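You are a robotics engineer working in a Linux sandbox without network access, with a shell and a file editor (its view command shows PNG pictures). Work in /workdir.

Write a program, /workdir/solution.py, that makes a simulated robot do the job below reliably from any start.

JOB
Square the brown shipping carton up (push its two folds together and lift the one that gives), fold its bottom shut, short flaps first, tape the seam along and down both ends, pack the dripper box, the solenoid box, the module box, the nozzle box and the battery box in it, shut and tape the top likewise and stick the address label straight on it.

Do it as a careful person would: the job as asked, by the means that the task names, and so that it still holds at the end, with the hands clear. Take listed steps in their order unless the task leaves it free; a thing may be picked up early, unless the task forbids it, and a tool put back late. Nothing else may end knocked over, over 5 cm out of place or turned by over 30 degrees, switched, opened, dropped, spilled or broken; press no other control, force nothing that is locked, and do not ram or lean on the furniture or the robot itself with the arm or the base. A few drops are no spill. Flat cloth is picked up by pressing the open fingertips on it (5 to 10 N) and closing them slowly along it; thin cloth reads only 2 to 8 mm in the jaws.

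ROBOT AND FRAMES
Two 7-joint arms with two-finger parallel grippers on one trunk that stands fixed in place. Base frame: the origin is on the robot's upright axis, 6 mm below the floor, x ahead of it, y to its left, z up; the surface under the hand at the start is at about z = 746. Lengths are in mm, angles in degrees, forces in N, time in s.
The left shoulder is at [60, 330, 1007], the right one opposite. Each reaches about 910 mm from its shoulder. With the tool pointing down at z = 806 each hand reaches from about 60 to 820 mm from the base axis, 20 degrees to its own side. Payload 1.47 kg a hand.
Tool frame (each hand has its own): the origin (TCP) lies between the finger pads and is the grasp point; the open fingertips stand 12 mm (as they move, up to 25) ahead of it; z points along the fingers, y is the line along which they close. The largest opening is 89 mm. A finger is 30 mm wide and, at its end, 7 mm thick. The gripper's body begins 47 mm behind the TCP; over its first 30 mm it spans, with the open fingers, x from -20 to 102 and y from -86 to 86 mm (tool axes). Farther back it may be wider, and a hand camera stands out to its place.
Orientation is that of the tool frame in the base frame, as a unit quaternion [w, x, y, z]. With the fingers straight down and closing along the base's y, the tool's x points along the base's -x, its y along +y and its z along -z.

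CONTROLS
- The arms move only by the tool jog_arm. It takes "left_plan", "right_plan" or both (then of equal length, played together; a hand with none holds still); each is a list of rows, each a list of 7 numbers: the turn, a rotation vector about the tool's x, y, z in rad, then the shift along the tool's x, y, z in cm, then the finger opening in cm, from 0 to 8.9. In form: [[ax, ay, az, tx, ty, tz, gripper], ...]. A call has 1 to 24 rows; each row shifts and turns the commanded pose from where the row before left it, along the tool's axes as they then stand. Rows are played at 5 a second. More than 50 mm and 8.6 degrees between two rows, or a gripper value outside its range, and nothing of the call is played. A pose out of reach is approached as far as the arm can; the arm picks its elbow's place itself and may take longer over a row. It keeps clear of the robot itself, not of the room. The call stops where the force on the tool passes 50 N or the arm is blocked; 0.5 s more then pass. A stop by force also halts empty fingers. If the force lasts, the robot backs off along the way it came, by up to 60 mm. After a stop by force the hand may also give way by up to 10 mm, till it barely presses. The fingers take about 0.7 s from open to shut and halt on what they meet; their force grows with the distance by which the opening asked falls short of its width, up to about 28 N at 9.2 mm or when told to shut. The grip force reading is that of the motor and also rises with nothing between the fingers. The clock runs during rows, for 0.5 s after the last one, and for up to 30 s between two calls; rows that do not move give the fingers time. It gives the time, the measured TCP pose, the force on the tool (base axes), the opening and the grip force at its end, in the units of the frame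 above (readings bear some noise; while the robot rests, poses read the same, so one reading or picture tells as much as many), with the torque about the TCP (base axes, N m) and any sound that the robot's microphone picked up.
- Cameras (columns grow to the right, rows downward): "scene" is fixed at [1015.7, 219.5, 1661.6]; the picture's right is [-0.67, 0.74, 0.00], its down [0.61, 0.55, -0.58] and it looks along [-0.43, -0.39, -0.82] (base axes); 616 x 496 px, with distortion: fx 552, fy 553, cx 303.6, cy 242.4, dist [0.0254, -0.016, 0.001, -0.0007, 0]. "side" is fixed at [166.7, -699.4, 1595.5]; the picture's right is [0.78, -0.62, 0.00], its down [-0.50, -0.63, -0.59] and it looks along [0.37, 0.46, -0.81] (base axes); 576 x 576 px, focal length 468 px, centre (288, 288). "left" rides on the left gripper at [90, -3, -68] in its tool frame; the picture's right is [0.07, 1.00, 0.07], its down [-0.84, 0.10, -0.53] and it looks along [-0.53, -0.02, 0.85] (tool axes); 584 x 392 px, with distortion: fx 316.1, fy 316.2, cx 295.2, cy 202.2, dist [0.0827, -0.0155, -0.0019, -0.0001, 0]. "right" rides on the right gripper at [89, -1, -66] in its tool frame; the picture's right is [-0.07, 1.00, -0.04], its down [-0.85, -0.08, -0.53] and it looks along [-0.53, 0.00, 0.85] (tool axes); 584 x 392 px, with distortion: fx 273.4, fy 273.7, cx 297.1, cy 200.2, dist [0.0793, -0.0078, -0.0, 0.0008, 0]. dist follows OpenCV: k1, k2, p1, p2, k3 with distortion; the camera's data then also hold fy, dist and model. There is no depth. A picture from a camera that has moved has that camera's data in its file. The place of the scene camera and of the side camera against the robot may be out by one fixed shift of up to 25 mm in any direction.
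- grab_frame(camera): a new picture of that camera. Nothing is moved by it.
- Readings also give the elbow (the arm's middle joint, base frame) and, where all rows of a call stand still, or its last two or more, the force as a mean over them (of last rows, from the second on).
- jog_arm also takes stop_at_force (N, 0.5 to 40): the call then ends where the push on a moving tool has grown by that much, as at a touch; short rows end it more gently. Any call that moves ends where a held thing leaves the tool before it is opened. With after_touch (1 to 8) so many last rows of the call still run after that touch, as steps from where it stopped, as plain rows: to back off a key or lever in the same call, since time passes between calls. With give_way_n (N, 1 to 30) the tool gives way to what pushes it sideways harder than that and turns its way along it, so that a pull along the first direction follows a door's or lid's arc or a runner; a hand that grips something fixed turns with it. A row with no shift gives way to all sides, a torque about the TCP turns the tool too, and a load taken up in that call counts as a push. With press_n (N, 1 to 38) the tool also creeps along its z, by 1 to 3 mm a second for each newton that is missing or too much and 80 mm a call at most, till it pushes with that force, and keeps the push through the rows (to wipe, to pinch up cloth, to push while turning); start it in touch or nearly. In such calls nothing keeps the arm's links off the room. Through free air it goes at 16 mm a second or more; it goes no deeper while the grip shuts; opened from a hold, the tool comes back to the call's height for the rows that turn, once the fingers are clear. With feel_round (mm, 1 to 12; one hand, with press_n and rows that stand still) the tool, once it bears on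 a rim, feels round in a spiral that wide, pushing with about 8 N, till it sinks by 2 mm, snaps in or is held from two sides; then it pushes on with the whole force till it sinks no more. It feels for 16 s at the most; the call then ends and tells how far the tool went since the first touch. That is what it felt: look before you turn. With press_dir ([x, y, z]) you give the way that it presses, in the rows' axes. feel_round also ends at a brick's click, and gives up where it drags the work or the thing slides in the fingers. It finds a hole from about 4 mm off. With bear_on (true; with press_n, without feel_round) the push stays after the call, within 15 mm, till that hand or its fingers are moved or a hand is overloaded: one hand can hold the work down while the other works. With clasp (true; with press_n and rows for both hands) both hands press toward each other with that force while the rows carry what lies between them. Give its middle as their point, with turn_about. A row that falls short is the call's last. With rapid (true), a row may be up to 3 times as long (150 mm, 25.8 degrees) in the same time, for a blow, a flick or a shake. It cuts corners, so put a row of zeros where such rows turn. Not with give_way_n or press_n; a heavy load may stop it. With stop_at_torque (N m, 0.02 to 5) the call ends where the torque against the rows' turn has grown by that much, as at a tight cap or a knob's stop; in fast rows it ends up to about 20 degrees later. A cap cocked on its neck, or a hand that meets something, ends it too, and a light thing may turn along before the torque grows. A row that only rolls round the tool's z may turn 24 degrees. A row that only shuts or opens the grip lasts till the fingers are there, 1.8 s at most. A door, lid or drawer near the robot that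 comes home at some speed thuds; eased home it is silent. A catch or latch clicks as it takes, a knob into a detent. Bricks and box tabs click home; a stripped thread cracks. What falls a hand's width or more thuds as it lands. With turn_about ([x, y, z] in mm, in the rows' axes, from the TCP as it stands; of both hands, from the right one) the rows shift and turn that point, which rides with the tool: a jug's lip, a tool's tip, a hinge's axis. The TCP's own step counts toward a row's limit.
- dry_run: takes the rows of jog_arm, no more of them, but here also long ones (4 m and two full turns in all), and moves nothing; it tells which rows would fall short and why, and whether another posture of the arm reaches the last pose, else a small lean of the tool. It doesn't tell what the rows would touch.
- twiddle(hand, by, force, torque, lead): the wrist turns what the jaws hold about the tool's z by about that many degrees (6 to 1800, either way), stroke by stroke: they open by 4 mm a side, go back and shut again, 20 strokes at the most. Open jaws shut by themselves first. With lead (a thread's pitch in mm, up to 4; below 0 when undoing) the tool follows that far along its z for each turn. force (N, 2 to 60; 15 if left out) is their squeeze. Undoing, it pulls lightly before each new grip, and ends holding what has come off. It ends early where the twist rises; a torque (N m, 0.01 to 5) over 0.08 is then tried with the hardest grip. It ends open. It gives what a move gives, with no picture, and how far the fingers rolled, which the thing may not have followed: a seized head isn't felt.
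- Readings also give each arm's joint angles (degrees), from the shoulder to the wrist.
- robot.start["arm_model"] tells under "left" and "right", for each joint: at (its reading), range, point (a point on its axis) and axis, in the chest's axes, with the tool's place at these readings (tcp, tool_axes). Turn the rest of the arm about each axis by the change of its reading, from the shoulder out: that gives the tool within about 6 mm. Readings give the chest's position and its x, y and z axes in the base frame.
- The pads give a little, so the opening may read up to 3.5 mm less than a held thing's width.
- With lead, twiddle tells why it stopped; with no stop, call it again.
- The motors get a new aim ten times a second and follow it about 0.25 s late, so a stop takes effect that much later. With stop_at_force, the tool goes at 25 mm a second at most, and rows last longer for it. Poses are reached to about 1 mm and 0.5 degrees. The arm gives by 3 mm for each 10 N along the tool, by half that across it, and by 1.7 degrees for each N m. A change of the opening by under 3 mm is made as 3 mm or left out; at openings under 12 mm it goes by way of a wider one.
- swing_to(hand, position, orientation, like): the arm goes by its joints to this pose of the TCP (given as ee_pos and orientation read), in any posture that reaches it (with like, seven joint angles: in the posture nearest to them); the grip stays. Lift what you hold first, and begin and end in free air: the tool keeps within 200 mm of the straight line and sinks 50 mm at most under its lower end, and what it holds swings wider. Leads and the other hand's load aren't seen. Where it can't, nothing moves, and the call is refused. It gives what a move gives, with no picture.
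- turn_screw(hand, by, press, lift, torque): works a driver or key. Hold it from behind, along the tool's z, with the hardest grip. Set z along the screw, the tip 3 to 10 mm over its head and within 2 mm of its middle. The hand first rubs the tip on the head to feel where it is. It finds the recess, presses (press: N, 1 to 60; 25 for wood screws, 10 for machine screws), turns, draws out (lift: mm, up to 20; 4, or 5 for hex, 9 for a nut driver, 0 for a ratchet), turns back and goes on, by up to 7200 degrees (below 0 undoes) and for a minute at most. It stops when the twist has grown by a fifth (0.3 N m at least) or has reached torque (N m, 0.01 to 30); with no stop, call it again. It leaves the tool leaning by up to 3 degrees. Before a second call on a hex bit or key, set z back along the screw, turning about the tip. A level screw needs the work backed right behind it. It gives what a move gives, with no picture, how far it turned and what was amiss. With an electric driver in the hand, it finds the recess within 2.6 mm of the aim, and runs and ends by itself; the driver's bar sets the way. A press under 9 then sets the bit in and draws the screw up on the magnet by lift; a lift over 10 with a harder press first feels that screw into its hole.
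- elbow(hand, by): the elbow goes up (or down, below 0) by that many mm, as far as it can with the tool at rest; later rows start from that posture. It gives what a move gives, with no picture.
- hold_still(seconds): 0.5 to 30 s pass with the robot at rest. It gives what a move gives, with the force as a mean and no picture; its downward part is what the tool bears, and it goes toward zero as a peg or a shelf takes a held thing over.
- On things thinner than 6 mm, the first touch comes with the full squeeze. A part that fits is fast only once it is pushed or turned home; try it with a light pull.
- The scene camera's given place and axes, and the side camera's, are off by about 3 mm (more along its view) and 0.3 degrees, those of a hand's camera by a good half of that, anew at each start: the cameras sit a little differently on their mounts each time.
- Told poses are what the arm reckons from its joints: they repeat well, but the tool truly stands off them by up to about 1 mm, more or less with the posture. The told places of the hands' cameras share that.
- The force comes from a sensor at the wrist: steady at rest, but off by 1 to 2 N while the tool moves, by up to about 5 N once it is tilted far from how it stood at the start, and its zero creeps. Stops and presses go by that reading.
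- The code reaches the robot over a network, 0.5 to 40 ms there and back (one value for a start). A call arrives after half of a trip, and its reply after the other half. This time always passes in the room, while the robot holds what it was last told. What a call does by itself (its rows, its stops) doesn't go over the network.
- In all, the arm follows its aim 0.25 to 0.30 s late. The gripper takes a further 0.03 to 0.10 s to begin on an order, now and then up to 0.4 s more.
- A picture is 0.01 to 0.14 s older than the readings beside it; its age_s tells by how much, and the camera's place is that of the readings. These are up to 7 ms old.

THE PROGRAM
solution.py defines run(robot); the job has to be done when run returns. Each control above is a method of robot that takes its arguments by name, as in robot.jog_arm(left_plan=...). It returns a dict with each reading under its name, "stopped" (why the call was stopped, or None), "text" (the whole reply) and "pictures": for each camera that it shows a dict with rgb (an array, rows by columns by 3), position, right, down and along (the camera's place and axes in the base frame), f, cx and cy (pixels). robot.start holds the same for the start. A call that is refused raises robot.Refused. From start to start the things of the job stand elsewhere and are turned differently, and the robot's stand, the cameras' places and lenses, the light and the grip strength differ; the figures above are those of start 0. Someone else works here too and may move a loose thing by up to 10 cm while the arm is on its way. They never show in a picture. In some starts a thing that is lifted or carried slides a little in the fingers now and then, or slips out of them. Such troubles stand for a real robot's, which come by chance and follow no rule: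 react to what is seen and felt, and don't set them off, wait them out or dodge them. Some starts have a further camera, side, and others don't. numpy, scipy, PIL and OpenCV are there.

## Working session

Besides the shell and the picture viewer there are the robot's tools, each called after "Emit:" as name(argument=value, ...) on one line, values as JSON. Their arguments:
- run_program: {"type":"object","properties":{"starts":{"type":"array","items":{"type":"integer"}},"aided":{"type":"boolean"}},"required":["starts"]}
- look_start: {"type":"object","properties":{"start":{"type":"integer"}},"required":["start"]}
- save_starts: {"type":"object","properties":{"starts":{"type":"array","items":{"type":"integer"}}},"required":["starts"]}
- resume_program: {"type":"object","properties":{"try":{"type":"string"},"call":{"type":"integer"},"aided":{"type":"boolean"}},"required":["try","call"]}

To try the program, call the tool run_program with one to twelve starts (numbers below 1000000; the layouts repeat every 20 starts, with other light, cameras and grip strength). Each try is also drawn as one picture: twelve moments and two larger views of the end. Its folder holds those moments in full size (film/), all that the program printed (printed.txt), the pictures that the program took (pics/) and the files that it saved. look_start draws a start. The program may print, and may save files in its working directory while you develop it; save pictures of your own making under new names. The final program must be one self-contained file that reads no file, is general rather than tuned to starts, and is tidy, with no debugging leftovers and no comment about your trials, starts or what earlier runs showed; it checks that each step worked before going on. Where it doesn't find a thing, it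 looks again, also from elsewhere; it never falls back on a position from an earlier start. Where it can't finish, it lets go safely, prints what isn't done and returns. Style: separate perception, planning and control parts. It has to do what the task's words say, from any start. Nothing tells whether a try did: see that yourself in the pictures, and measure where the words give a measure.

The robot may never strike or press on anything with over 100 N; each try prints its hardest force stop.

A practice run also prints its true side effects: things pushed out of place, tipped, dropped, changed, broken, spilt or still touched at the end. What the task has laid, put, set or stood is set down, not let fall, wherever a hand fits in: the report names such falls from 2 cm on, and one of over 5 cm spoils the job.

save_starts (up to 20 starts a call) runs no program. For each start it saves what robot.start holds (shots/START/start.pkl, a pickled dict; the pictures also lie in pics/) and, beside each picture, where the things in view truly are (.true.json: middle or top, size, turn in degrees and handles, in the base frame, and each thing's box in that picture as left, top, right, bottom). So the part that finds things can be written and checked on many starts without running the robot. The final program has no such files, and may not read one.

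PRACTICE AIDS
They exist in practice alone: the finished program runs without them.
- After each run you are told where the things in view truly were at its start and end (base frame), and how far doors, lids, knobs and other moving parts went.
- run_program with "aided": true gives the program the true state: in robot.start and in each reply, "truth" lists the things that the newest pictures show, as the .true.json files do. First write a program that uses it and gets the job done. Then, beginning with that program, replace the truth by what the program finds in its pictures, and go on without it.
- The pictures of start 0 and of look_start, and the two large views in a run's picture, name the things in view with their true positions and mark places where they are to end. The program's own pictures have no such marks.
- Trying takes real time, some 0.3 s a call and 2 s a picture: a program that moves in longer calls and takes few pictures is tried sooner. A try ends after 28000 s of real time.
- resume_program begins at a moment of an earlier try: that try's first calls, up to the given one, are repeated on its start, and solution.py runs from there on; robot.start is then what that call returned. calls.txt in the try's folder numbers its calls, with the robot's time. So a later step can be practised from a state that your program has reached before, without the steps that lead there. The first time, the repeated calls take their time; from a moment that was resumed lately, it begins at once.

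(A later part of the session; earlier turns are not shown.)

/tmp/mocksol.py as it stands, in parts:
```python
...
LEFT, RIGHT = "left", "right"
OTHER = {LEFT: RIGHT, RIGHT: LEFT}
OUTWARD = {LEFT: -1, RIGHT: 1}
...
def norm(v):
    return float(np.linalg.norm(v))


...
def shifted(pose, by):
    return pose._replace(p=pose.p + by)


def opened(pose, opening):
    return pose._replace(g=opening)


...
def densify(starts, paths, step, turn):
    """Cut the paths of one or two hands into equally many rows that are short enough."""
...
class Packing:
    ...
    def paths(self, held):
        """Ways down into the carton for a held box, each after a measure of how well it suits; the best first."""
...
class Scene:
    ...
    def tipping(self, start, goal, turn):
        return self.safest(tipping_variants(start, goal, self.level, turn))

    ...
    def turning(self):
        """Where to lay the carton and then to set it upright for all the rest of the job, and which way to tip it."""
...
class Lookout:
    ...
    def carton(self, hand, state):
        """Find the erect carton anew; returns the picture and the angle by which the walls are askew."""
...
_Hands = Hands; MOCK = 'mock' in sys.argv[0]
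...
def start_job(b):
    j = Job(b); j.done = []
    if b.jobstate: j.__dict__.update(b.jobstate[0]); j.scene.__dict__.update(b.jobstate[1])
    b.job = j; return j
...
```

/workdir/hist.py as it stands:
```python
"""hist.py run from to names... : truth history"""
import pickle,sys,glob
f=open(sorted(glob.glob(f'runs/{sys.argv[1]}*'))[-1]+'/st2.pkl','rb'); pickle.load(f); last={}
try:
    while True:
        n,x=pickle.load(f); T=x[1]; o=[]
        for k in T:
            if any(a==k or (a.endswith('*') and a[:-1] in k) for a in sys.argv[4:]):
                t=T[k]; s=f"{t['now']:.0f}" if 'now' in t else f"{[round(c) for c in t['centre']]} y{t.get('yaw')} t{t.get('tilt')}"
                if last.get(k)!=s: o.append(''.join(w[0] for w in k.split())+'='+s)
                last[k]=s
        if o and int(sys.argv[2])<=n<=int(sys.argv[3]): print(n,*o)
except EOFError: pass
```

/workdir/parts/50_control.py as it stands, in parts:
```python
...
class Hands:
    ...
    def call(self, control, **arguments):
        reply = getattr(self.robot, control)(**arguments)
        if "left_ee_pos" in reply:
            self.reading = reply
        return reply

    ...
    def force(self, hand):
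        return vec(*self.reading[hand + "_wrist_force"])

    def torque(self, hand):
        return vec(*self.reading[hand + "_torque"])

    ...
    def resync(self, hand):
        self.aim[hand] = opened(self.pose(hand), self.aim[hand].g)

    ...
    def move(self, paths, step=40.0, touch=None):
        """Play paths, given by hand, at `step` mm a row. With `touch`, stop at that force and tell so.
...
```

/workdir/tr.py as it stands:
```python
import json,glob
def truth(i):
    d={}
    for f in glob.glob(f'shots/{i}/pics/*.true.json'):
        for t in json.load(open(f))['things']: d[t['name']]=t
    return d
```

```bash
cd /workdir && cat parts/24_carton.py parts/45_scene.py
```

```text
def pieces(*corners, length=45):
    """A line through some points, cut into short segments."""
    segments = []
    for a, b in zip(corners, corners[1:]):
        points = np.linspace(a, b, 1 + max(1, round(norm(np.subtract(b, a)) / length)))
        segments += zip(points, points[1:])
    return segments


class Edges:
    """Tells how well straight segments lie on edges of a picture."""

    def __init__(self, view, blur):
        self.view = view
        tones = cv2.GaussianBlur(view.tones * np.float32((1, 2.5, 2)), (0, 0), blur) * math.hypot(blur, 1)
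        self.slopes = [slope * view.free[..., None] for slope in np.gradient(tones, axis=(1, 0))]

    def contrast(self, segments):
        """From 0 to 1 for each segment, given by its two ends."""
        ends = self.view.project(segments)
        start, span = ends[..., 0, :], ends[..., 1, :] - ends[..., 0, :]
        pixels = start[..., None, :] + span[..., None, :] * np.linspace(0.06, 0.94, 8)[:, None]
        dx, dy = (sample_pixels(slope, pixels).mean(-2) for slope in self.slopes)
        step = np.linalg.norm(dx * span[..., 1:] - dy * span[..., :1], axis=-1) / (np.linalg.norm(span, axis=-1) + 3)
        return step / (step + 0.025)


def moved(segments, places):
    """Segments of a thing's own frame, for each of its places (x, y, z, yaw)."""
    places = np.atleast_2d(places)
    turns = Rotation.from_rotvec(np.radians(places[:, 3:]) * Z).as_matrix()
    return np.einsum("nij,skj->nski", turns, np.asarray(segments, float)) + places[:, None, None, :3]


def slot_candidates(views, z):
    """Places and headings of two dark slots in line, as between the flaps of the flat carton."""
    pitch, found = 2.0, []
    grid = level_grid(vec(500, -150, z), 0, *[np.arange(-520, 520, pitch)] * 2)
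    darkness, count = 0, 1e-3
    for view in views:
        thin = cv2.morphologyEx(view.tones[..., 0], cv2.MORPH_BLACKHAT, np.ones((11, 11)))
        board = cv2.blur(colour_masks(view)["wood"].astype(np.float32), (21, 21)) > 0.7
        seen = view.sees(grid)
        darkness = darkness + cv2.dilate(view.sample(grid, np.clip(thin - 0.15, 0, 0.4) * board), np.ones((3, 3))) * seen
        count = count + seen
    darkness, middle = (darkness / count).astype(np.float32), (len(grid) - 1) / 2
    for angle in range(0, 180, 2):
        turn = cv2.getRotationMatrix2D((middle, middle), angle, 1)
        line = cv2.blur(cv2.warpAffine(darkness, turn, darkness.shape, flags=cv2.WARP_INVERSE_MAP), (1, int(80 / pitch)))
        gap = int(FLAP / pitch)
        pair = np.sqrt(np.abs(np.roll(line, gap, 0) * np.roll(line, -gap, 0))) - line
        _, score, _, spot = cv2.minMaxLoc(pair)
        column, row = turn @ (*spot, 1)
        found.append((score, vec(*(grid[0, 0] + pitch * vec(row, column, 0)), angle + 90)))
    return [place for score, place in sorted(found, key=lambda pair: -pair[0])[:3] if score > 0.06]


def find_flat_carton(views, level):
    """The flat carton. Its slots lie nearer to the fold of the short wall, which tells left from right."""
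    left, right, wide = 1 - 2 * SIDE, 2 * END - 5, FLAT_HALF[1]
    outline = pieces((0, wide, 0), (right, wide, -2), (right, -wide, -2), (0, -wide, 0),
                     (left, -wide, -6), (left, wide, -6), (0, wide, 0))
    slots = [segment for x in (-2, 2) for side in (-1, 1) for segment in pieces((x, side * 47, 0), (x, side * 131, 0))]
    places = [place + (0, 0, 0, turn) for place in slot_candidates(views, level + 13) for turn in (0, 180)]
    for blur in (2.0, 0.7):
        edges = [Edges(view, blur) for view in views]
        rated = [climb(lambda x: sum(edge.contrast(moved(outline + slots, np.insert(x, 2, level + 13))).sum() for edge in edges),
                       [np.delete(place, 2)], vec(3, 3, 1)) for place in places]
        places = [np.insert(x, 2, level + 13) for _, x in sorted(rated, key=lambda pair: -pair[0])]
    if not places:
        return None
    *slot, yaw = places[0]
    return placed(slot + heading(yaw) * (left + right) / 2, level + FLAT_HALF[2], wrap(yaw), FLAT_HALF)


def rectangle(x, y, z):
    return pieces((x, y, z), (-x, y, z), (-x, -y, z), (x, -y, z), (x, y, z))


def carton_edges(state, skew):
    """The edges that the erect carton shows from above, in its own frame. The lying tube is seen from its left."""
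    if state == "tube":
        segments = (rectangle(END - 2, STANDING, SIDE)
                    + pieces((-END, 133, SIDE), (-END, 133, -SIDE), (-END, -133, -SIDE), (-END, -133, SIDE)))
    elif state == "open":
        segments = 2 * rectangle(END, SIDE, STANDING - 3) + rectangle(END - 4, SIDE - 4, STANDING - 3)
    else:
        segments = rectangle(END, SIDE, LID - 3)
        for y in (-1.3, 1.3) if state == "shut" else (-TAPE, TAPE):
            segments += pieces((-100, y, LID), (100, y, LID))
    segments = np.array(segments, float)
    segments[..., 0] += sind(skew) * segments[..., 2 if state == "tube" else 1]
    return segments


def fit_carton(view, state, guess):
    """The erect carton, near a guess or up to a hand's length off it, and by what angle its walls are askew."""
    coarse, fine, z = Edges(view, 2.2), Edges(view, 0.8), guess.centre[2]

    def segments(x):
        return moved(carton_edges(state, x[3]), (x[0], x[1], z, x[2]))[0]

    found = []
    for reach, turn in ((24, 8), (126, 32)):
        shifts = np.arange(-reach, reach + 1, 6)
        places = np.array(list(itertools.product(shifts, shifts, [0], [0]))) + (*guess.centre, guess.yaw)
        starts = []
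        for angle in range(-turn, turn + 1, 4):
            score = coarse.contrast(moved(carton_edges(state, 0), places + (0, 0, 0, angle))).sum(1)
            starts.append(vec(*places[score.argmax(), :2], guess.yaw + angle, 0))
        if state == "tube":
            starts += [start + (*heading(start[2])[:2] * -SIDE * sind(skew), 0, skew) for start in starts for skew in (-8, 8, 16, 24)]
        for edges in (coarse, fine):
            starts = [climb(lambda x: edges.contrast(segments(x)).sum(), starts, vec(3, 3, 1.5, 2), 3)[1]]
        x, y, yaw, skew = best = starts[0]
        seen = view.sees(segments(best)).all(1)
        quality = fine.contrast(segments(best))[seen].mean() if seen.mean() > 0.55 else 0
        found.append((quality, (carton_at((x, y), z, yaw), skew)))
        if quality > 0.72:
            break
    quality, result = max(found, key=score_of)
    fit_carton.q = [q for q, _ in found]
    return result if quality > 0.6 else None


def shows_tape(view, line, across):
    """Whether all of a line is more orange than the board to both sides of it."""
    rows = [np.linspace(*line, 12) + across * side * 2 * TAPE for side in (-1, 0, 1)]
    before, tape, behind = (view.sample(row, cv2.blur(view.tones[..., 1:].sum(-1), (3, 3))) for row in rows)
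    return np.mean(tape > np.minimum(before, behind) + 0.1) > 0.6


NEAR_CARTON = ("carton", "bench")
NEAR_LABEL = ("label", "feeder", "bench")
NEAR_THINGS = (*NEAR_CARTON, "gun", "feeder", "label", *BOX_SIZES)
FLIPS = [{LEFT: left, RIGHT: right} for left in (1, -1) for right in (1, -1)]


def least(margins):
    """The least of some margins; they are worked out only as long as none rules the matter out."""
    result = np.inf
    for margin in margins:
        result = min(result, margin)
        if result <= 0:
            break
    return result


def first_good(rated, enough=16):
    """Of some pairs of a margin and a choice, the first with enough margin, or else the one with the most."""
    best = 0, None
    for pair in rated:
        best = max(best, pair, key=score_of)
        if best[0] >= enough:
            break
    return best


def ranked(rated, enough=12):
    """The choices that have any margin: first those with enough, in their order."""
    return [choice for margin, choice in sorted(rated, key=lambda pair: -min(pair[0], enough)) if margin > 0]


def chosen(rated, wanted, enough=14):
    margin, choice = first_good(rated, enough)
    if margin <= 0:
        raise Failed(f"there is no {wanted}")
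    return choice


class Scene:
    """What is known about the things on the bench, and the choices of places and grips that follow from it."""

    def __init__(self, planner):
        self.planner, self.obstacles = planner, planner.obstacles
        self.level = self.bench = self.carton = None
        self.packed = {}

    def things(self, *left_out):
        """The blocks of what stands on and around the bench."""
        shapes = {"gun": gun_blocks, "label": label_blocks}
        return [part for name, block in self.obstacles.items() if name not in ("bench", "mast", *left_out)
                for part in (shapes[name](block) if name in shapes else [block])]

    def carton_bulk(self, carton, shut=False):
        height = carton.centre[2] - self.level
        width, top = (STANDING, SIDE + 2) if abs(height - LYING) < 10 else (SIDE + 4, LID if shut else STANDING)
        return spanning((-END - 4, END + 4), (-width, width), (-height, top), carton.centre, carton.R)

    def note_carton(self, carton, shut=False):
        self.carton, self.obstacles["carton"] = carton, self.carton_bulk(carton, shut)

    def in_carton(self, box):
        return self.obstacles["carton"].distance(box.centre) < -5

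    def margin(self, stages):
        """How safely both hands could play some stages. Fingers may pass the small things closely."""
        paths = whole(stages)
        gap = 3 * (hand_gap(paths[LEFT] + paths[RIGHT], self.things("carton")) - 1)
        return least(itertools.chain([gap], (self.planner.margin(hand, paths[hand], NEAR_THINGS) for hand in paths)))

    def safest(self, variants):
        return first_good((self.margin(stages), stages) for stages in variants)

    # ---- the carton ----

    def squaring(self, flat):
        """The margin for squaring the carton where it lies, with the stages and the tube that comes of them."""
        goals, offsets = list(itertools.islice(self.work_places(STANDING), 2)), fold_offsets(flat, self.things("carton"))

        def rated():
            for slide in (130, 80):
                tube = carton_at(flat.at(slide + 30 + END - flat.half[0], 0, 0), self.level + LYING, flat.yaw)
                if abs(wrap(flat.yaw + 85)) < 42 and room_at(tube.centre, self.bench, [flat])[1] > 105:
                    margin, stages = self.safest(squaring_stages(flat, slide, flips, offsets) for flips in FLIPS)
                    if margin > 0:
                        yield min(margin, first_good(self.tipping(tube, goal, 90) for goal in goals)[0]), (stages, tube)

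        return first_good(rated(), 10)

    def dragging(self, flat):
        """Stages that slide the flat carton to where it can be squared, or at least turn it toward that, and the place."""
        points = np.vstack([thing.points(15) for thing in self.things("carton", "wall", "back")])
        points = points[points[:, 2] < self.level + 30]
        wanted, off = np.minimum(flat.distance(points) - 4, 2), wrap(flat.yaw + 85)

        def flat_at(place):
            return placed(place, flat.centre[2], place[2] - 85, FLAT_HALF)

        def suits(place):
            return (room_at(flat_at(place).centre, self.bench, [flat])[1] > 125
                    and all((carton.distance(points) > wanted).all() for carton in dragged(flat, flat_at(place))[:0:-1]))

        def rated():
            shifts = np.arange(-120, 121, 20)
            places = itertools.product(flat.centre[0] + shifts, flat.centre[1] + shifts, off + np.arange(-70, 71, 10))
            for goal in map(flat_at, spread_out(places, vec(490, -150, 0), vec(45, 45, 18), suits, 24)):
                margin = self.squaring(goal)[0] if abs(off) < 105 else 14
                if margin > 0:
                    ease, stages = self.safest(dragging_stages(flat, goal, flips) for flips in FLIPS)
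                    yield min(margin, ease), (stages, goal)

        return chosen(rated(), "room to square the carton")

    def tipping(self, start, goal, turn):
        return self.safest(tipping_variants(start, goal, self.level, turn))

    def taping(self, carton):
        """The margin that holding and taping leave the arms at a place of the carton, and the right arm's bulk."""
        gone = dict.fromkeys(BOX_SIZES if carton.centre[2] - self.level < LYING else ())
        planner = self.planner.supposing({RIGHT: gun_balls(gun_as_held())}, gun=None, carton=carton, **gone)
        return planner.pairing(Flaps(carton).left_path(), TapeRun(carton, gun_as_held()).path(),
                               planner.arms[RIGHT].rest, (*NEAR_CARTON, LEFT, RIGHT))

    def work_places(self, height):
        """Free places for the erect carton, from the one that suits two arms best on."""
        things, ring = self.things("carton"), Block(np.zeros(3), np.eye(3), vec(END + 12, STANDING, 0)).points(25)

        def suits(place):
            carton = carton_at(place, self.level + 20, place[2])
            return (room_at(carton.corners(), self.bench, things[:1])[1].min() > 15
                    and room_at(carton.centre + ring @ carton.R.T, self.bench, things)[0].min() > 12)

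        places = itertools.product(range(390, 631, 15), range(-360, 1, 15), range(-100, -54, 5))
        return (carton_at(place, self.level + height, place[2])
                for place in spread_out(places, vec(480, -165, -80), vec(45, 45, 9), suits, 40))

    def standing_place(self):
        """Where to stand the tube, so that both arms can shut and tape its bottom."""
        def margins(carton):
            yield self.tipping(self.carton, carton, 90)[0]
            yield self.taping(carton)[0]

        return chosen(((least(margins(carton)), carton) for carton in self.work_places(STANDING)), "place to work on the carton")

    def turning(self):
        """Where to lay the carton and then to set it upright for all the rest of the job, and which way to tip it."""
        def margins(lying, upright, turn):
            yield self.tipping(lying, upright, turn)[0]
            yield self.tipping(self.carton, lying, turn)[0]
            yield first_good(self.label_paths(upright))[0]
            yield self.taping(upright)[0]

        plans = ((carton_at(upright.centre, self.level + LYING, upright.yaw), upright, turn)
                 for upright in self.work_places(UPRIGHT) for turn in (-90, 90))
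        return chosen(((least(margins(*plan)), plan) for plan in plans), "room to turn the carton over")

    # ---- the boxes ----

    def setting(self, hand, held):
        """The margin with which a hand can set a held box into the carton, and its path."""
        return first_good(((min(suiting, self.planner.margin(hand, path, NEAR_CARTON)), path)
                           for suiting, path in Packing(self.carton, self.packed).paths(held)), 12)

    def packing_holds(self, box):
        """Margins, each with a hand, its lean and its offset, with which a box can be set into the carton."""
        holds = itertools.product(((0, 1), (12, -1), (0, 0), (-10, 0), (20, -1), (22, 0)), OTHER)
        return [(self.setting(hand, box.relative_to(box_grasp(box, 0, *hold)))[0], hand, hold) for hold, hand in holds]

    def packing_grips(self, name, box, holds):
        """Margins, each with a hand and its grip, for taking a box from where it lies into the carton."""
        for margin, hand, hold in holds:
            for grasp in with_room([box_grasp(box, turn, *hold) for turn in (0, 180) if margin > 0], self.things(name)):
                yield min(margin, self.planner.margin(hand, from_above(grasp), NEAR_THINGS)), (hand, grasp)

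    def relay(self, name, box, holds):
        """A hand, its grip and its last pose, to move an awkward box to where it can be taken for packing."""
        grasps = [box_grasp(box, turn, lean, offset) for lean in (0, 25, 45, 60) for turn in (0, 180, 90, 270) for offset in (0, -1, 1)]
        grips = [(hand, grasp) for grasp in with_room(grasps, self.things(name)) for hand in OTHER
                 if self.planner.margin(hand, from_above(grasp), NEAR_THINGS) > 4]
        spots = free_spots(self.bench, self.things(name), self.carton.at(-250, -40, 0), 62)

        def rated():
            for spot in spread_out(spots, spots[0], 80, lambda _: True, 8) if grips and len(spots) else ():
                for turn in (0, 45, -45, 90, -90):
                    goal = placed(spot, box.centre[2], box.yaw + turn, box.half)
                    ease = first_good(self.packing_grips(name, goal, holds), 10)[0]
                    for hand, grasp in grips if ease > 3 else ():
                        pose = box.relative_to(grasp).carrier(goal.centre, goal.R, grasp.g)
                        if hand_gap([pose], self.things(name)) > 5:
                            yield min(ease, self.planner.margin(hand, from_above(pose), NEAR_THINGS)), (hand, grasp, pose)

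        return chosen(rated(), f"way to get hold of the {name} box", 8)

    # ---- the label ----

    def label_paths(self, carton):
        """Margins, each with the way to a grip by which the label can be taken and laid on a carton."""
        planner = self.planner.supposing(carton=carton, **dict.fromkeys(BOX_SIZES))
        for flip in (1, -1):
            laying = max(planner.margin(LEFT, Labelling(carton, side, flip).path(), NEAR_CARTON) for side in (-1, 1))
            for pitch in (14, 22, 30, 38) if laying > 0 else ():
                path = label_path(self.obstacles["label"], pitch, flip)
                yield min(laying, planner.margin(LEFT, path, NEAR_LABEL)), path
```

```bash
cd /workdir && W=190 ./tr 057_55 474 481; python3 hist.py 057_start55 470 481 'address*' | cut -c1-150
```

```text
#474 t807 take_label.move | l [671.5 90.9 839.5] F[-0.4 0.3 -0.2] w52.8 
#475 t808 take_label.grip | l [671.3 90.5 838.9] F[-0.3 0.3 0.1] w4.8 
#476 t811 take_label.shift | l [644.9 103.3 869.1] F[-0.2 0.3 -0.1] w4.8 
#477 t813 take_label.shift | l [627.8 113. 959.9] F[-0.4 0.3 -0.3] w4.8 
#478 pic left
#479 t815 stick_label.reach | l [ 433.8 -179.5 975. ] F[ 0. 0.6 -0.3] w0.4 
#480 t816 clear_hands.withdraw | l [ 433.6 -178.9 1007.4] F[-0.4 0.4 -0.3] w0.4 
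#481 t817 clear_hands.withdraw | r [ 453. -375.3 1006.9] F[ 1. -0.4 -1.7] w88.3 
475 al=[728, 64, 822] y-116.0 t11
476 al=[697, 79, 838] y-115.0 t29
477 al=[680, 89, 929] y-115.0 t27
478 al=[680, 89, 929] y-115.0 t28
479 al=[443, -224, 926] y-174.0 t51
480 al=[442, -223, 958] y-174.0 t51
481 al=[442, -224, 958] y-174.0 t51
```

```bash
cd /workdir && W=175 ./tr 057_55 195 200; python3 hist.py 057_start55 194 201 carton | cut -c1-150; W=140 ./tr 057_55 237 240;  W=140 ./tr 057_54 269 272; grep -h 'left the tool' runs/0[3-5]*/trace.txt | sed 's/|.*{/{/' | cut -c1-100; sed -n '176,178p' runs/057_start56/calls.txt | cut -c1-300
```

```text
#195 t348 tip.play | l [463.3 -31.5 875.2] F[-3.7 15. 1.8] w60.8 | r [ 509.7 -304.9 875.7] F[ 6.1 -12.9 -3.1] w60.8 
#196 t351 tip.play | l [470.2 -57.4 919.7] F[-1.8 11.8 -0.6] w60.8 | r [ 493.3 -334. 921.7] F[ 4.1 -11.1 -2.2] w60.4 
#197 t353 tip.play | l [469.4 -58.1 918.7] F[-0.4 1.8 -0.6] w60.0 | r [ 492.4 -335.2 922.4] F[ 2.5 -1.5 -2.2] w59.5 {'stopped': 'stopped in row 3 (left hand): the held thing l
#198 t355 tip.play | l [466.3 -59. 842.1] F[-2.9 11.1 4.5] w61.2 | r [ 489.3 -334.8 842.9] F[ 1.1 -11.5 2.7] w61.2 
#199 t356 tip.play | l [466.4 -58.5 841.8] F[-0.9 2.5 -0.2] w60.0 | r [ 489.6 -336. 842.2] F[ 2.4 -2.8 -2.2] w59.5 {'stopped': 'touch'}
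#200 t357 tip.move | l [466.4 -53.9 841.4] F[-0.2 0.2 -0.6] w60.0 | r [ 490.4 -340.5 842.1] F[ 2.1 0. -1.6] w59.5 
195 c=[393, -182, 873] y-81.0 t90
196 c=[428, -199, 843] y-85.0 t36
197 c=[418, -202, 829] y-85.0 t43
198 c=[487, -195, 740] y-85.0 t2
199 c=[487, -195, 739] y-85.0 t1
200 c=[487, -195, 738] y-85.0 t0
#237 t413 lift_box.grip_gently | l [392.6 90.6 775.9] F[-0.1 -0.3 0.2] w50.9 
#238 t414 lift_box.grip_gently | l [392.6 90.6 776. ] F[-0.4 0.3 1.3] w50.4 
#239 t415 lift_box.shift | l [392.7 91.4 785.7] F[-0.1 -0.2 -1. ] w50.4 
#240 t416 lift_box.shift | l [392.3 91.1 884.1] F[ 0. 0.1 -0.3] w45.1 {'stopped': 'stopped in row 4 (left hand): the held thing left the too
#269 t499 lift_box.grip_gently | r [392.4 70.3 775. ] F[-0.2 -0.2 0.6] w38.8 
#270 t500 lift_box.grip_gently | r [392.4 70.3 775.1] F[-0.3 -0.1 0.5] w38.4 
#271 t501 lift_box.shift | r [392.7 69.9 784.9] F[-0.5 0. 0. ] w38.4 
#272 t502 lift_box.shift | r [392.8 69.8 884.9] F[-0.4 0. 0.4] w33.2 {'stopped': 'stopped in row 4 (right hand): the held thing left the too
#108 t212 jog_a lay_tape.move {'stopped': 'stopped in row 4 (left hand): the held thing left the too
#132 t244 jog_a lay_tape.move {'stopped': 'stopped in row 3 (left hand): the held thing left the too
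#79 t168 jog_a fold.shift {'stopped': 'stopped in row 3 (left hand): the held thing left the tool; t
#151 t294 jog_a tip.play {'stopped': 'stopped in row 7 (left hand): the held thing left the tool; th
#462 t767 jog_a clear_hands.withdraw {'stopped': 'stopped in row 4 (left hand): the held thing left 
#195 t375 jog_a bring_in.reach {'stopped': 'stopped in row 7 (left hand): the held thing left the to
#272 t502 jog_a lift_box.shift {'stopped': 'stopped in row 4 (right hand): the held thing left the t
#197 t353 jog_a tip.play {'stopped': 'stopped in row 3 (left hand): the held thing left the tool; th
#240 t416 jog_a lift_box.shift {'stopped': 'stopped in row 4 (left hand): the held thing left the to
#177 t347 jog_a tip.play {'stopped': 'stopped in row 3 (right hand): the held thing left the tool; t
#190 t374 jog_a tip.play {'stopped': 'stopped in row 4 (left hand): the held thing left the tool; th
176 345.6 s jog_arm
177 347.3 s jog_arm
178 349.9 s jog_arm
```

```bash
cd /workdir && cat > parts_dev/x1.py <<'EOF'
def main(b):
    j = start_job(b); sc = j.scene
    lying, upright, turn = sc.turning()
    stages = sc.tipping(sc.carton, lying, turn)[1]
    carry = stages[2]
    def go(tag, paths, step, g=None):
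        if g: paths = {h: [opened(p, g) for p in paths[h]] for h in paths}
        b.move(paths, step=step); c = b.T['carton']
        print(tag, f'#{b.n}', [b.force(h).round(0).tolist() for h in OTHER], c['centre'], c.get('tilt'))
    fwd = {h: carry.paths[h][:-1] for h in OTHER}; back = {h: carry.paths[h][-2:0:-1] for h in OTHER}
    half = {h: carry.paths[h][1:11] for h in OTHER}; rest = {h: carry.paths[h][11:-1] for h in OTHER}
    go('single fwd', fwd, 30); go('single back', back, 30)
    go('half', half, 30); go('rest +3', rest, 30, 63); go('back', back, 30)
    go('half', half, 30); go('rest plain', rest, 30)
EOF
./b x1 057_start56 175
```

```text
(no output)
```

Emit:
resume_program(try="057_start56", call=175, aided=true)

```text
start 56: the program ran to its end; ended at 364 s after 7 calls; force stops 0; side effects: pk carton right is still touched; pk carton left is still touched; picture: runs/058_start56/film.png
truly, at the start (base frame, mm): brown shipping carton middle [498.0, 73.0, 738.0], turned -96.0 degrees; dripper box middle [722.0, 221.0, 756.0], turned -41.0 degrees; brown shipping carton inside top [459.0, 77.0, 830.0], turned -96.0 degrees; solenoid box middle [326.0, 317.0, 758.0], turned -10.0 degrees; module box middle [300.0, 423.0, 753.0], turned 23.0 degrees; nozzle box middle [335.0, 224.0, 751.0], turned 76.0 degrees; battery box middle [548.0, 241.0, 747.0], turned 17.0 degrees; address label middle [627.0, 381.0, 811.0], turned -47.0 degrees; brown shipping carton left wall middle [500.0, 93.0, 745.0], turned to 2.0 degrees (shut 90.0, open 0.0); brown shipping carton left bottom flap middle [413.0, 102.0, 745.0], turned to 0.0 degrees (shut 90.0, open 0.0); brown shipping carton front bottom flap middle [408.0, 83.0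, 738.0], turned to 0.0 degrees (shut 90.0, open 0.0); brown shipping carton back wall middle [480.0, -106.0, 748.0], turned to 178.0 degrees (shut 90.0, open 0.0); brown shipping carton back bottom flap middle [389.0, -96.0, 748.0], turned to 0.0 degrees (shut 90.0, open 0.0); brown shipping carton left top flap middle [587.0, 85.0, 745.0], turned to 0.0 degrees (shut 90.0, open 0.0); brown shipping carton right wall middle [478.0, -126.0, 741.0], turned to 2.0 degrees (shut 90.0, open 0.0); brown shipping carton front top flap middle [589.0, 64.0, 738.0], turned to 0.0 degrees (shut 90.0, open 0.0)
truly, at the end (base frame, mm): brown shipping carton middle [469.0, -109.0, 827.0], turned -80.0 degrees; dripper box middle [722.0, 221.0, 756.0], turned -41.0 degrees; brown shipping carton inside top [430.0, -115.0, 919.0], turned -80.0 degrees; solenoid box middle [326.0, 317.0, 758.0], turned -10.0 degrees; module box middle [300.0, 423.0, 753.0], turned 23.0 degrees; nozzle box middle [335.0, 224.0, 751.0], turned 76.0 degrees; battery box middle [548.0, 241.0, 747.0], turned 17.0 degrees; address label middle [627.0, 381.0, 811.0], turned -47.0 degrees; brown shipping carton right wall middle [488.0, -216.0, 920.0], turned to 91.3 degrees (shut 90.0, open 0.0); brown shipping carton left wall middle [449.0, 5.0, 918.0], turned to 91.3 degrees (shut 90.0, open 0.0); brown shipping carton right bottom flap middle [439.0, -178.0, 919.0], turned to 89.9 degrees (shut 90.0, open 0.0); brown shipping carton left bottom flap middle [416.0, -48.0, 920.0], turned to 89.9 degrees (shut 90.0, open 0.0); brown shipping carton left top flap middle [535.0, 20.0, 917.0], turned to -0.0 degrees (shut 90.0, open 0.0); brown shipping carton right top flap middle [575.0, -200.0, 919.0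], turned to 0.1 degrees (shut 90.0, open 0.0); brown shipping carton back bottom flap middle [424.0, -111.0, 965.0], turned to 90.2 degrees (shut 90.0, open 0.0); brown shipping carton front bottom flap middle [424.0, -116.0, 873.0], turned to 90.2 degrees (shut 90.0, open 0.0)
truly, parts that move: brown shipping carton left wall turns from 90 (shut) to 0 (open) degrees: 2 at the start, 2 to 135 on the way, 91.3 at the end; brown shipping carton left bottom flap turns from 90 (shut) to 0 (open) degrees: 0 at the start, 0 to 116.7 on the way, 89.9 at the end; brown shipping carton front bottom flap turns from 90 (shut) to 0 (open) degrees: 0 at the start, 0 to 90.3 on the way, 90.2 at the end; brown shipping carton back wall turns from 90 (shut) to 0 (open) degrees: 178 at the start, 45 to 178 on the way, 88.7 at the end; brown shipping carton back bottom flap turns from 90 (shut) to 0 (open) degrees: 0 at the start, -1.2 to 90.3 on the way, 90.2 at the end; brown shipping carton left top flap turns from 90 (shut) to 0 (open) degrees: 0 at the start, 0 to 0 on the way, -0 at the end; brown shipping carton right wall turns from 90 (shut) to 0 (open) degrees: 2 at the start, 2 to 135 on the way, 91.3 at the end; brown shipping carton front top flap turns from 90 (shut) to 0 (open) degrees: 0 at the start, 0 to 1 on the way, 1 at the end
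  chose room to turn t 17 ([465.0, -105.0], -80) 1s
single fwd #176 [[-1.0, 12.0, 0.0], [1.0, -12.0, -1.0]] [466.0, -108.0, 824.0] 1
single back #177 [[-2.0, 12.0, -0.0], [2.0, -13.0, -0.0]] [383.0, -137.0, 915.0] 91
half #178 [[-1.0, 10.0, -0.0], [1.0, -11.0, -1.0]] [415.0, -117.0, 843.0] 37
rest +3 #179 [[-1.0, 10.0, 0.0], [0.0, -11.0, -0.0]] [467.0, -109.0, 826.0] 1
back #180 [[-2.0, 11.0, -1.0], [2.0, -13.0, -0.0]] [384.0, -138.0, 915.0] 90
half #181 [[-1.0, 11.0, -1.0], [1.0, -12.0, -0.0]] [417.0, -118.0, 843.0] 37
rest plain #182 [[-1.0, 11.0, 0.0], [0.0, -12.0, -2.0]] [469.0, -109.0, 827.0] 1
#182 end, real 38s cpu 2s
```

```bash
cd /workdir && cat > parts_dev/x1.py <<'EOF'
def main(b):
    j = start_job(b); sc = j.scene
    lying, upright, turn = sc.turning()
    carry = sc.tipping(sc.carton, lying, turn)[1][2]
    rows = densify(b.aim, carry.paths, 15, 8); n = len(rows[LEFT]); size = math.ceil(n / 2); print(n, size)
    def go(tag, a, z):
        part = {h: [b.aim[h]] + rows[h][a:z] for h in OTHER}
        r = b.call('jog_arm', **{h + '_plan': list(map(b.row, p, p[1:])) for h, p in part.items()}); b.aim.update({h: p[-1] for h, p in part.items()})
        c = b.T['carton']; print(tag, f'#{b.n}', [b.force(h).round(0).tolist() for h in OTHER], [b.torque(h).round(2).tolist() for h in OTHER], c['centre'], c.get('tilt'))
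        return r['stopped']
    go('half', 0, size)
    for a in range(size, size + 6, 1):
        if go('row', a, a + 1): break
EOF
./b x1 057_start56 175
```

```text
(no output)
```

Emit:
resume_program(try="057_start56", call=175, aided=true)

```text
start 56: the program ran to its end; ended at 352 s after 7 calls; force stops 0; side effects: pk carton right is still touched; pk carton left is still touched; picture: runs/059_start56/film.png
truly, at the start (base frame, mm): brown shipping carton middle [498.0, 73.0, 738.0], turned -96.0 degrees; dripper box middle [722.0, 221.0, 756.0], turned -41.0 degrees; brown shipping carton inside top [459.0, 77.0, 830.0], turned -96.0 degrees; solenoid box middle [326.0, 317.0, 758.0], turned -10.0 degrees; module box middle [300.0, 423.0, 753.0], turned 23.0 degrees; nozzle box middle [335.0, 224.0, 751.0], turned 76.0 degrees; battery box middle [548.0, 241.0, 747.0], turned 17.0 degrees; address label middle [627.0, 381.0, 811.0], turned -47.0 degrees; brown shipping carton left wall middle [500.0, 93.0, 745.0], turned to 2.0 degrees (shut 90.0, open 0.0); brown shipping carton left bottom flap middle [413.0, 102.0, 745.0], turned to 0.0 degrees (shut 90.0, open 0.0); brown shipping carton front bottom flap middle [408.0, 83.0, 738.0], turned to 0.0 degrees (shut 90.0, open 0.0); brown shipping carton back wall middle [480.0, -106.0, 748.0], turned to 178.0 degrees (shut 90.0, open 0.0); brown shipping carton back bottom flap middle [389.0, -96.0, 748.0], turned to 0.0 degrees (shut 90.0, open 0.0); brown shipping carton left top flap middle [587.0, 85.0, 745.0], turned to 0.0 degrees (shut 90.0, open 0.0); brown shipping carton right wall middle [478.0, -126.0, 741.0], turned to 2.0 degrees (shut 90.0, open 0.0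); brown shipping carton front top flap middle [589.0, 64.0, 738.0], turned to 0.0 degrees (shut 90.0, open 0.0)
truly, at the end (base frame, mm): brown shipping carton middle [467.0, -108.0, 824.0], turned -81.0 degrees; dripper box middle [722.0, 221.0, 756.0], turned -41.0 degrees; brown shipping carton inside top [429.0, -114.0, 916.0], turned -81.0 degrees; solenoid box middle [326.0, 317.0, 758.0], turned -10.0 degrees; module box middle [300.0, 423.0, 753.0], turned 23.0 degrees; nozzle box middle [335.0, 224.0, 751.0], turned 76.0 degrees; battery box middle [548.0, 241.0, 747.0], turned 17.0 degrees; address label middle [627.0, 381.0, 811.0], turned -47.0 degrees; brown shipping carton left wall middle [449.0, 5.0, 916.0], turned to 91.3 degrees (shut 90.0, open 0.0); brown shipping carton right wall middle [486.0, -216.0, 916.0], turned to 91.3 degrees (shut 90.0, open 0.0); brown shipping carton left bottom flap middle [415.0, -47.0, 917.0], turned to 90.0 degrees (shut 90.0, open 0.0); brown shipping carton right bottom flap middle [437.0, -178.0, 915.0], turned to 90.0 degrees (shut 90.0, open 0.0); brown shipping carton right top flap middle [572.0, -201.0, 914.0], turned to 0.1 degrees (shut 90.0, open 0.0); brown shipping carton left top flap middle [535.0, 19.0, 915.0], turned to -0.0 degrees (shut 90.0, open 0.0); brown shipping carton back bottom flap middle [423.0, -111.0, 962.0], turned to 90.2 degrees (shut 90.0, open 0.0); brown shipping carton front bottom flap middle [422.0, -115.0, 870.0], turned to 90.2 degrees (shut 90.0, open 0.0)
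truly, parts that move: brown shipping carton left wall turns from 90 (shut) to 0 (open) degrees: 2 at the start, 2 to 91.3 on the way, 91.3 at the end; brown shipping carton left bottom flap turns from 90 (shut) to 0 (open) degrees: 0 at the start, 0 to 90 on the way, 90 at the end; brown shipping carton front bottom flap turns from 90 (shut) to 0 (open) degrees: 0 at the start, 0 to 90.2 on the way, 90.2 at the end; brown shipping carton back wall turns from 90 (shut) to 0 (open) degrees: 178 at the start, 178 to 178 on the way, 178 at the end; brown shipping carton back bottom flap turns from 90 (shut) to 0 (open) degrees: 0 at the start, 0 to 90.3 on the way, 90.2 at the end; brown shipping carton left top flap turns from 90 (shut) to 0 (open) degrees: 0 at the start, 0 to 0 on the way, -0 at the end; brown shipping carton right wall turns from 90 (shut) to 0 (open) degrees: 2 at the start, 2 to 91.3 on the way, 91.3 at the end; brown shipping carton front top flap turns from 90 (shut) to 0 (open) degrees: 0 at the start, 0 to 0 on the way, 0 at the end
  chose room to turn t 17 ([465.0, -105.0], -80) 1s
25 13
half #176 [[-1.0, 11.0, -1.0], [1.0, -12.0, -0.0]] [[0.17, 0.0, 0.01], [-0.02, 0.04, 0.36]] [415.0, -117.0, 842.0] 36
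row #177 [[-1.0, 12.0, -1.0], [1.0, -12.0, -0.0]] [[0.17, -0.02, 0.01], [-0.1, 0.08, 0.37]] [423.0, -116.0, 837.0] 30
row #178 [[-1.0, 11.0, -0.0], [0.0, -12.0, -1.0]] [[0.15, -0.01, 0.13], [-0.11, -0.02, 0.34]] [431.0, -114.0, 833.0] 25
row #179 [[-1.0, 11.0, -0.0], [1.0, -12.0, -1.0]] [[0.13, 0.0, 0.07], [-0.13, 0.02, 0.35]] [439.0, -113.0, 829.0] 19
row #180 [[-0.0, 11.0, -0.0], [0.0, -12.0, -1.0]] [[0.12, 0.03, 0.09], [-0.24, -0.04, 0.34]] [448.0, -112.0, 826.0] 13
row #181 [[-1.0, 12.0, -0.0], [1.0, -12.0, -1.0]] [[0.11, 0.01, 0.09], [-0.26, -0.05, 0.39]] [457.0, -110.0, 825.0] 7
row #182 [[-0.0, 11.0, 0.0], [-0.0, -12.0, -2.0]] [[0.04, -0.03, 0.19], [-0.28, -0.06, 0.28]] [467.0, -108.0, 824.0] 1
#182 end, real 17s cpu 1s
```

```bash
cd /workdir && cat > parts_dev/x1.py <<'EOF'
def main(b):
    j = start_job(b); sc = j.scene; u = sc.carton.R[:, 0]; base = dict(b.aim)
    def go(tag, seq):
        part = {h: [b.aim[h]] + [opened(shifted(base[h], u * OUTWARD[h] * d), g) for d, g in seq] for h in OTHER}
        r = _Hands.call(b, 'jog_arm', **{h + '_plan': list(map(b.row, p, p[1:])) for h, p in part.items()}); b.aim.update({h: p[-1] for h, p in part.items()})
        print(tag, [round(norm(b.force(h))) for h in OTHER], [round(norm(b.torque(h)), 2) for h in OTHER], (r['stopped'] or '')[:40])
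        if r['stopped']:
            for h in OTHER: b.resync(h)
    go('more', [(-3, 60)] * 3)
    go('a plain', [(14, 60)] * 6)
    go('squeeze', [(7, 60), (0, 60), (-3, 60), (-3, 60)])
    go('b +3', [(-3, 63)] * 6 + [(14, 63)] * 6)
    go('c one call', [(14, 60)] * 2 + [(7, 60), (0, 60)] + [(-3, 60)] * 8 + [(14, 60)] * 8)
    go('squeeze', [(7, 60), (0, 60), (-3, 60), (-3, 60)])
    go('d late', [(-3, 60)] * 6 + [(14, 60)] * 6)
EOF
./b x1 057_start56 175
```

```text
(no output)
```

Emit:
resume_program(try="057_start56", call=175, aided=true)

```text
start 56: the program ran to its end; ended at 356 s after 7 calls; force stops 0; side effects: none; picture: runs/060_start56/film.png
truly, at the start (base frame, mm): brown shipping carton middle [498.0, 73.0, 738.0], turned -96.0 degrees; dripper box middle [722.0, 221.0, 756.0], turned -41.0 degrees; brown shipping carton inside top [459.0, 77.0, 830.0], turned -96.0 degrees; solenoid box middle [326.0, 317.0, 758.0], turned -10.0 degrees; module box middle [300.0, 423.0, 753.0], turned 23.0 degrees; nozzle box middle [335.0, 224.0, 751.0], turned 76.0 degrees; battery box middle [548.0, 241.0, 747.0], turned 17.0 degrees; address label middle [627.0, 381.0, 811.0], turned -47.0 degrees; brown shipping carton left wall middle [500.0, 93.0, 745.0], turned to 2.0 degrees (shut 90.0, open 0.0); brown shipping carton left bottom flap middle [413.0, 102.0, 745.0], turned to 0.0 degrees (shut 90.0, open 0.0); brown shipping carton front bottom flap middle [408.0, 83.0, 738.0], turned to 0.0 degrees (shut 90.0, open 0.0); brown shipping carton back wall middle [480.0, -106.0, 748.0], turned to 178.0 degrees (shut 90.0, open 0.0); brown shipping carton back bottom flap middle [389.0, -96.0, 748.0], turned to 0.0 degrees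 (shut 90.0, open 0.0); brown shipping carton left top flap middle [587.0, 85.0, 745.0], turned to 0.0 degrees (shut 90.0, open 0.0); brown shipping carton right wall middle [478.0, -126.0, 741.0], turned to 2.0 degrees (shut 90.0, open 0.0); brown shipping carton front top flap middle [589.0, 64.0, 738.0], turned to 0.0 degrees (shut 90.0, open 0.0)
truly, at the end (base frame, mm): brown shipping carton middle [383.0, -137.0, 873.0], turned -81.0 degrees; dripper box middle [722.0, 221.0, 756.0], turned -41.0 degrees; solenoid box middle [326.0, 317.0, 758.0], turned -10.0 degrees; module box middle [300.0, 423.0, 753.0], turned 23.0 degrees; nozzle box middle [335.0, 224.0, 751.0], turned 76.0 degrees; battery box middle [548.0, 241.0, 747.0], turned 17.0 degrees; address label middle [627.0, 381.0, 811.0], turned -47.0 degrees; brown shipping carton left wall middle [456.0, -10.0, 873.0], turned to 91.3 degrees (shut 90.0, open 0.0); brown shipping carton right wall middle [491.0, -231.0, 873.0], turned to 91.3 degrees (shut 90.0, open 0.0); brown shipping carton left bottom flap middle [464.0, -55.0, 914.0], turned to 90.0 degrees (shut 90.0, open 0.0); brown shipping carton left top flap middle [456.0, -10.0, 785.0], turned to -0.0 degrees (shut 90.0, open 0.0); brown shipping carton right top flap middle [490.0, -231.0, 785.0], turned to 0.1 degrees (shut 90.0, open 0.0); brown shipping carton back bottom flap middle [519.0, -111.0, 918.0], turned to 90.2 degrees (shut 90.0, open 0.0); brown shipping carton front bottom flap middle [428.0, -130.0, 918.0], turned to 90.2 degrees (shut 90.0, open 0.0); brown shipping carton back wall middle [564.0, -104.0, 873.0], turned to 88.7 degrees (shut 90.0, open 0.0); brown shipping carton back top flap middle [563.0, -105.0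, 781.0], turned to 1.4 degrees (shut 90.0, open 0.0)
truly, parts that move: brown shipping carton left wall turns from 90 (shut) to 0 (open) degrees: 2 at the start, 2 to 91.3 on the way, 91.3 at the end; brown shipping carton left bottom flap turns from 90 (shut) to 0 (open) degrees: 0 at the start, 0 to 90 on the way, 90 at the end; brown shipping carton front bottom flap turns from 90 (shut) to 0 (open) degrees: 0 at the start, 0 to 90.2 on the way, 90.2 at the end; brown shipping carton back wall turns from 90 (shut) to 0 (open) degrees: 178 at the start, 88.7 to 178 on the way, 88.7 at the end; brown shipping carton back bottom flap turns from 90 (shut) to 0 (open) degrees: 0 at the start, 0 to 90.3 on the way, 90.2 at the end; brown shipping carton left top flap turns from 90 (shut) to 0 (open) degrees: 0 at the start, 0 to 0 on the way, -0 at the end; brown shipping carton right wall turns from 90 (shut) to 0 (open) degrees: 2 at the start, 2 to 91.3 on the way, 91.3 at the end; brown shipping carton front top flap turns from 90 (shut) to 0 (open) degrees: 0 at the start, 0 to 0 on the way, 0 at the end
more [18, 18] [0.21, 0.31] 
a plain [1, 0] [0.13, 0.05] stopped in row 3 (left hand): the held t
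squeeze [18, 17] [0.27, 0.25] 
b +3 [1, 1] [0.15, 0.09] 
c one call [1, 0] [0.13, 0.07] stopped in row 15 (left hand): the held 
squeeze [19, 19] [0.29, 0.2] 
d late [1, 0] [0.12, 0.06] stopped in row 9 (left hand): the held t
#175 end, real 18s cpu 0s
```

```bash
cd /workdir; cat lib.py | head -50; cat t_carton.py | head -30; sed -n 1,75p parts/20_perception.py
```

```text
import glob, pickle
exec(''.join(open(f).read() for f in sorted(glob.glob('/workdir/parts/*.py'))))
np.set_printoptions(precision=1, suppress=True, linewidth=200)
def start(k): return pickle.load(open(f'/workdir/shots/{k}/start.pkl','rb'))
from PIL import Image
def pic(run,n,cam): 
    x=pickle.load(open(glob.glob(f'/workdir/runs/{run:03d}_*/p{n:04d}_{cam}.pkl')[0],'rb')); return View(x[0]),x[1],x[2]
def ortho(v,O,a,b,ra,rb,res=.25,grid=20):
    A=np.arange(*ra,res); B=np.arange(*rb,res)
    im=v.sample(O+A[None,:,None]*a+B[:,None,None]*b,v.rgb).copy()
    if grid:
        o=im.copy()
        for x in range(math.ceil(ra[0]/grid)*grid,int(ra[1]),grid): k=int((x-ra[0])/res); cv2.line(o,(k,0),(k,len(B)),(0,255,255),1); cv2.putText(im,str(x),(k+2,12),0,.4,(255,255,0)); cv2.putText(o,str(x),(k+2,12),0,.4,(255,255,0))
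        for x in range(math.ceil(rb[0]/grid)*grid,int(rb[1]),grid): k=int((x-rb[0])/res); cv2.line(o,(0,k),(len(A),k),(0,255,255),1); cv2.putText(im,str(x),(2,k-2),0,.4,(255,255,0)); cv2.putText(o,str(x),(2,k-2),0,.4,(255,255,0))
        im=(im*.7+o*.3).astype(np.uint8)
    return im
def show(ims,cols=3,name='a'):
    h=max(i.shape[0] for i in ims); w=max(i.shape[1] for i in ims); cols=min(cols,len(ims)); rows=-(-len(ims)//cols); W=np.zeros((h*rows,w*cols,3),np.uint8)
    for k,i in enumerate(ims): W[k//cols*h:k//cols*h+i.shape[0],k%cols*w:k%cols*w+i.shape[1]]=i if i.ndim==3 else i[...,None]
    Image.fromarray(W).save(f'/workdir/v/{name}.png')
def pics(d,tag=None):
    o=[]
    for f in sorted(glob.glob(f'/workdir/runs/{d}/p[0-9]*.pkl')):
        x=pickle.load(open(f,'rb'))
        if tag and tag not in x[4]: continue
        v=View(x[0]); v.free=np.unpackbits(x[3])[:v.free.size].reshape(v.free.shape).astype(np.float32); v.truth={t['name'].replace('brown shipping carton ','').replace('brown shipping ',''):t for t in x[2] or []}; v.poses={h:Pose(*p[2]) for h,p in x[1].items()}; v.file=f; v.tag=x[4]; o.append(v)
    return o
from types import SimpleNamespace as NS
from tr import truth as _truth
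def truth(k): return {n.replace('brown shipping carton ','').replace('brown shipping ',''):t for n,t in _truth(k).items()}
def sviews(k):
    s=start(k); h=Hands(NS(start=s)); return [h.view(s['pictures'][c]) for c in OTHER]
def tblock(t): return Block(vec(*t['centre']),rot(Z,t['yaw']),vec(*t['size'])/2)
from lib import *
import sys,time
vs=pics(sys.argv[1],'locate_carton'); rs=np.random.default_rng(1); ims=[]
for v in vs:
    T=v.truth; st='tube' if 'square' in v.tag else 'shut' if 'fold' in v.tag else 'taped' if 'tape' in v.tag else 'open'
    if 'carton' not in T: print(v.file,'no truth'); continue
    f=vec(*T['carton']['centre']); yaw=-80+wrap(T['carton']['yaw']+80,180)
    if st=='tube':
        a=T['left wall']['now']; c=f+heading(yaw)*91*cosd(a)+Z*91
    else:
        m=v.on_level([[290,150]],f[2]+90)[0]; n=heading(yaw+90); c=f+n*91*np.sign((m-f)@n); a=T.get('left wall',{}).get('now')
    for d in (10,):
        t=time.time(); r=fit_carton(v,st,carton_at(c+rs.choice([-1,1],3)*d,c[2],yaw+rs.choice([-1,1])*d/3.5))
        print(v.file[-26:-4] if d==10 else '',st,a,np.round(fit_carton.q,2).tolist(),r and ((r[0].centre-c)@r[0].R)[:2],r and np.array([r[0].yaw-yaw,r[1]]),f'{time.time()-t:.1f}s',end=' |')
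    print()
# ======================================================================================
# PERCEPTION
# ======================================================================================

def sample_pixels(image, pixels):
    flat = pixels.astype(np.float32).reshape(-1, 2)
    values = cv2.remap(image, np.pad(flat, ((0, -len(flat) % 1024), (0, 0))).reshape(-1, 1024, 2), None, cv2.INTER_LINEAR)
    return values.reshape((-1,) + image.shape[2:])[:len(flat)].reshape(pixels.shape[:-1] + image.shape[2:])


class View:
    """One picture together with the camera that took it."""

    def __init__(self, picture):
        self.rgb = np.asarray(picture["rgb"])
        self.position = vec(*picture["position"])
        self.axes = np.array([picture["right"], picture["down"], picture["along"]], float)
        self.K = np.array([[picture["f"], 0, picture["cx"]],
                           [0, picture.get("fy", picture["f"]), picture["cy"]], [0, 0, 1.]])
        self.distortion = vec(*picture.get("dist", np.zeros(5)))
        red, green, blue = np.log(cv2.GaussianBlur(self.rgb.astype(np.float32), (0, 0), 0.7) + 8).transpose(2, 0, 1)
        self.tones = np.dstack([(red + green + blue) / 3, red - green, green - blue])
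        self.free = np.zeros(self.rgb.shape[:2], np.float32)
        self.masks = None
        self.uncover()

    def depth(self, points):
        return (points - self.position) @ self.axes[2]

    def project(self, points):
        local = (np.asarray(points, float) - self.position) @ self.axes.T
        depth = np.maximum(local[..., 2], 1e-3)
        x, y = local[..., 0] / depth, local[..., 1] / depth
        r2 = np.minimum(x * x + y * y, 2.5)
        k1, k2, p1, p2, k3 = self.distortion
        gain = 1 + r2 * (k1 + r2 * (k2 + r2 * k3))
        x, y = np.clip(x, -9, 9), np.clip(y, -9, 9)
        return np.stack([self.K[0, 0] * (x * gain + 2 * p1 * x * y + p2 * (r2 + 2 * x * x)) + self.K[0, 2],
                         self.K[1, 1] * (y * gain + p1 * (r2 + 2 * y * y) + 2 * p2 * x * y) + self.K[1, 2]], -1)

    def rays(self, pixels):
        flat = cv2.undistortPoints(np.asarray(pixels, float).reshape(-1, 1, 2), self.K, self.distortion).reshape(-1, 2)
        return np.column_stack([flat, np.ones(len(flat))]) @ self.axes

    def on_level(self, pixels, z):
        rays = self.rays(pixels)
        return self.position + rays * ((z - self.position[2]) / rays[:, 2:])

    def sample(self, points, image):
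        """An image of the picture's size at an array of points."""
        return sample_pixels(image, self.project(points))

    def sees(self, points):
        return self.sample(points, self.free) > 0.99

    def uncover(self):
        self.free[2:-2, 2:-2] = 1

    def cover(self, blocks):
        """Mark what some blocks hide."""
        for block in blocks:
            points = block._replace(half=block.half + 2).points(25)
            points = points[self.depth(points) > 25]
            if len(points) > 2:
                cv2.fillConvexPoly(self.free, cv2.convexHull(self.project(points).astype(np.int32)), 0)


def level_grid(origin, yaw, along, across):
    """Points on the level of the origin, by their distances along a heading and to its left."""
    return origin + np.asarray(along)[:, None, None] * heading(yaw) + np.asarray(across)[None, :, None] * heading(yaw + 90)


Edge = namedtuple("Edge", "yaw distance")
```

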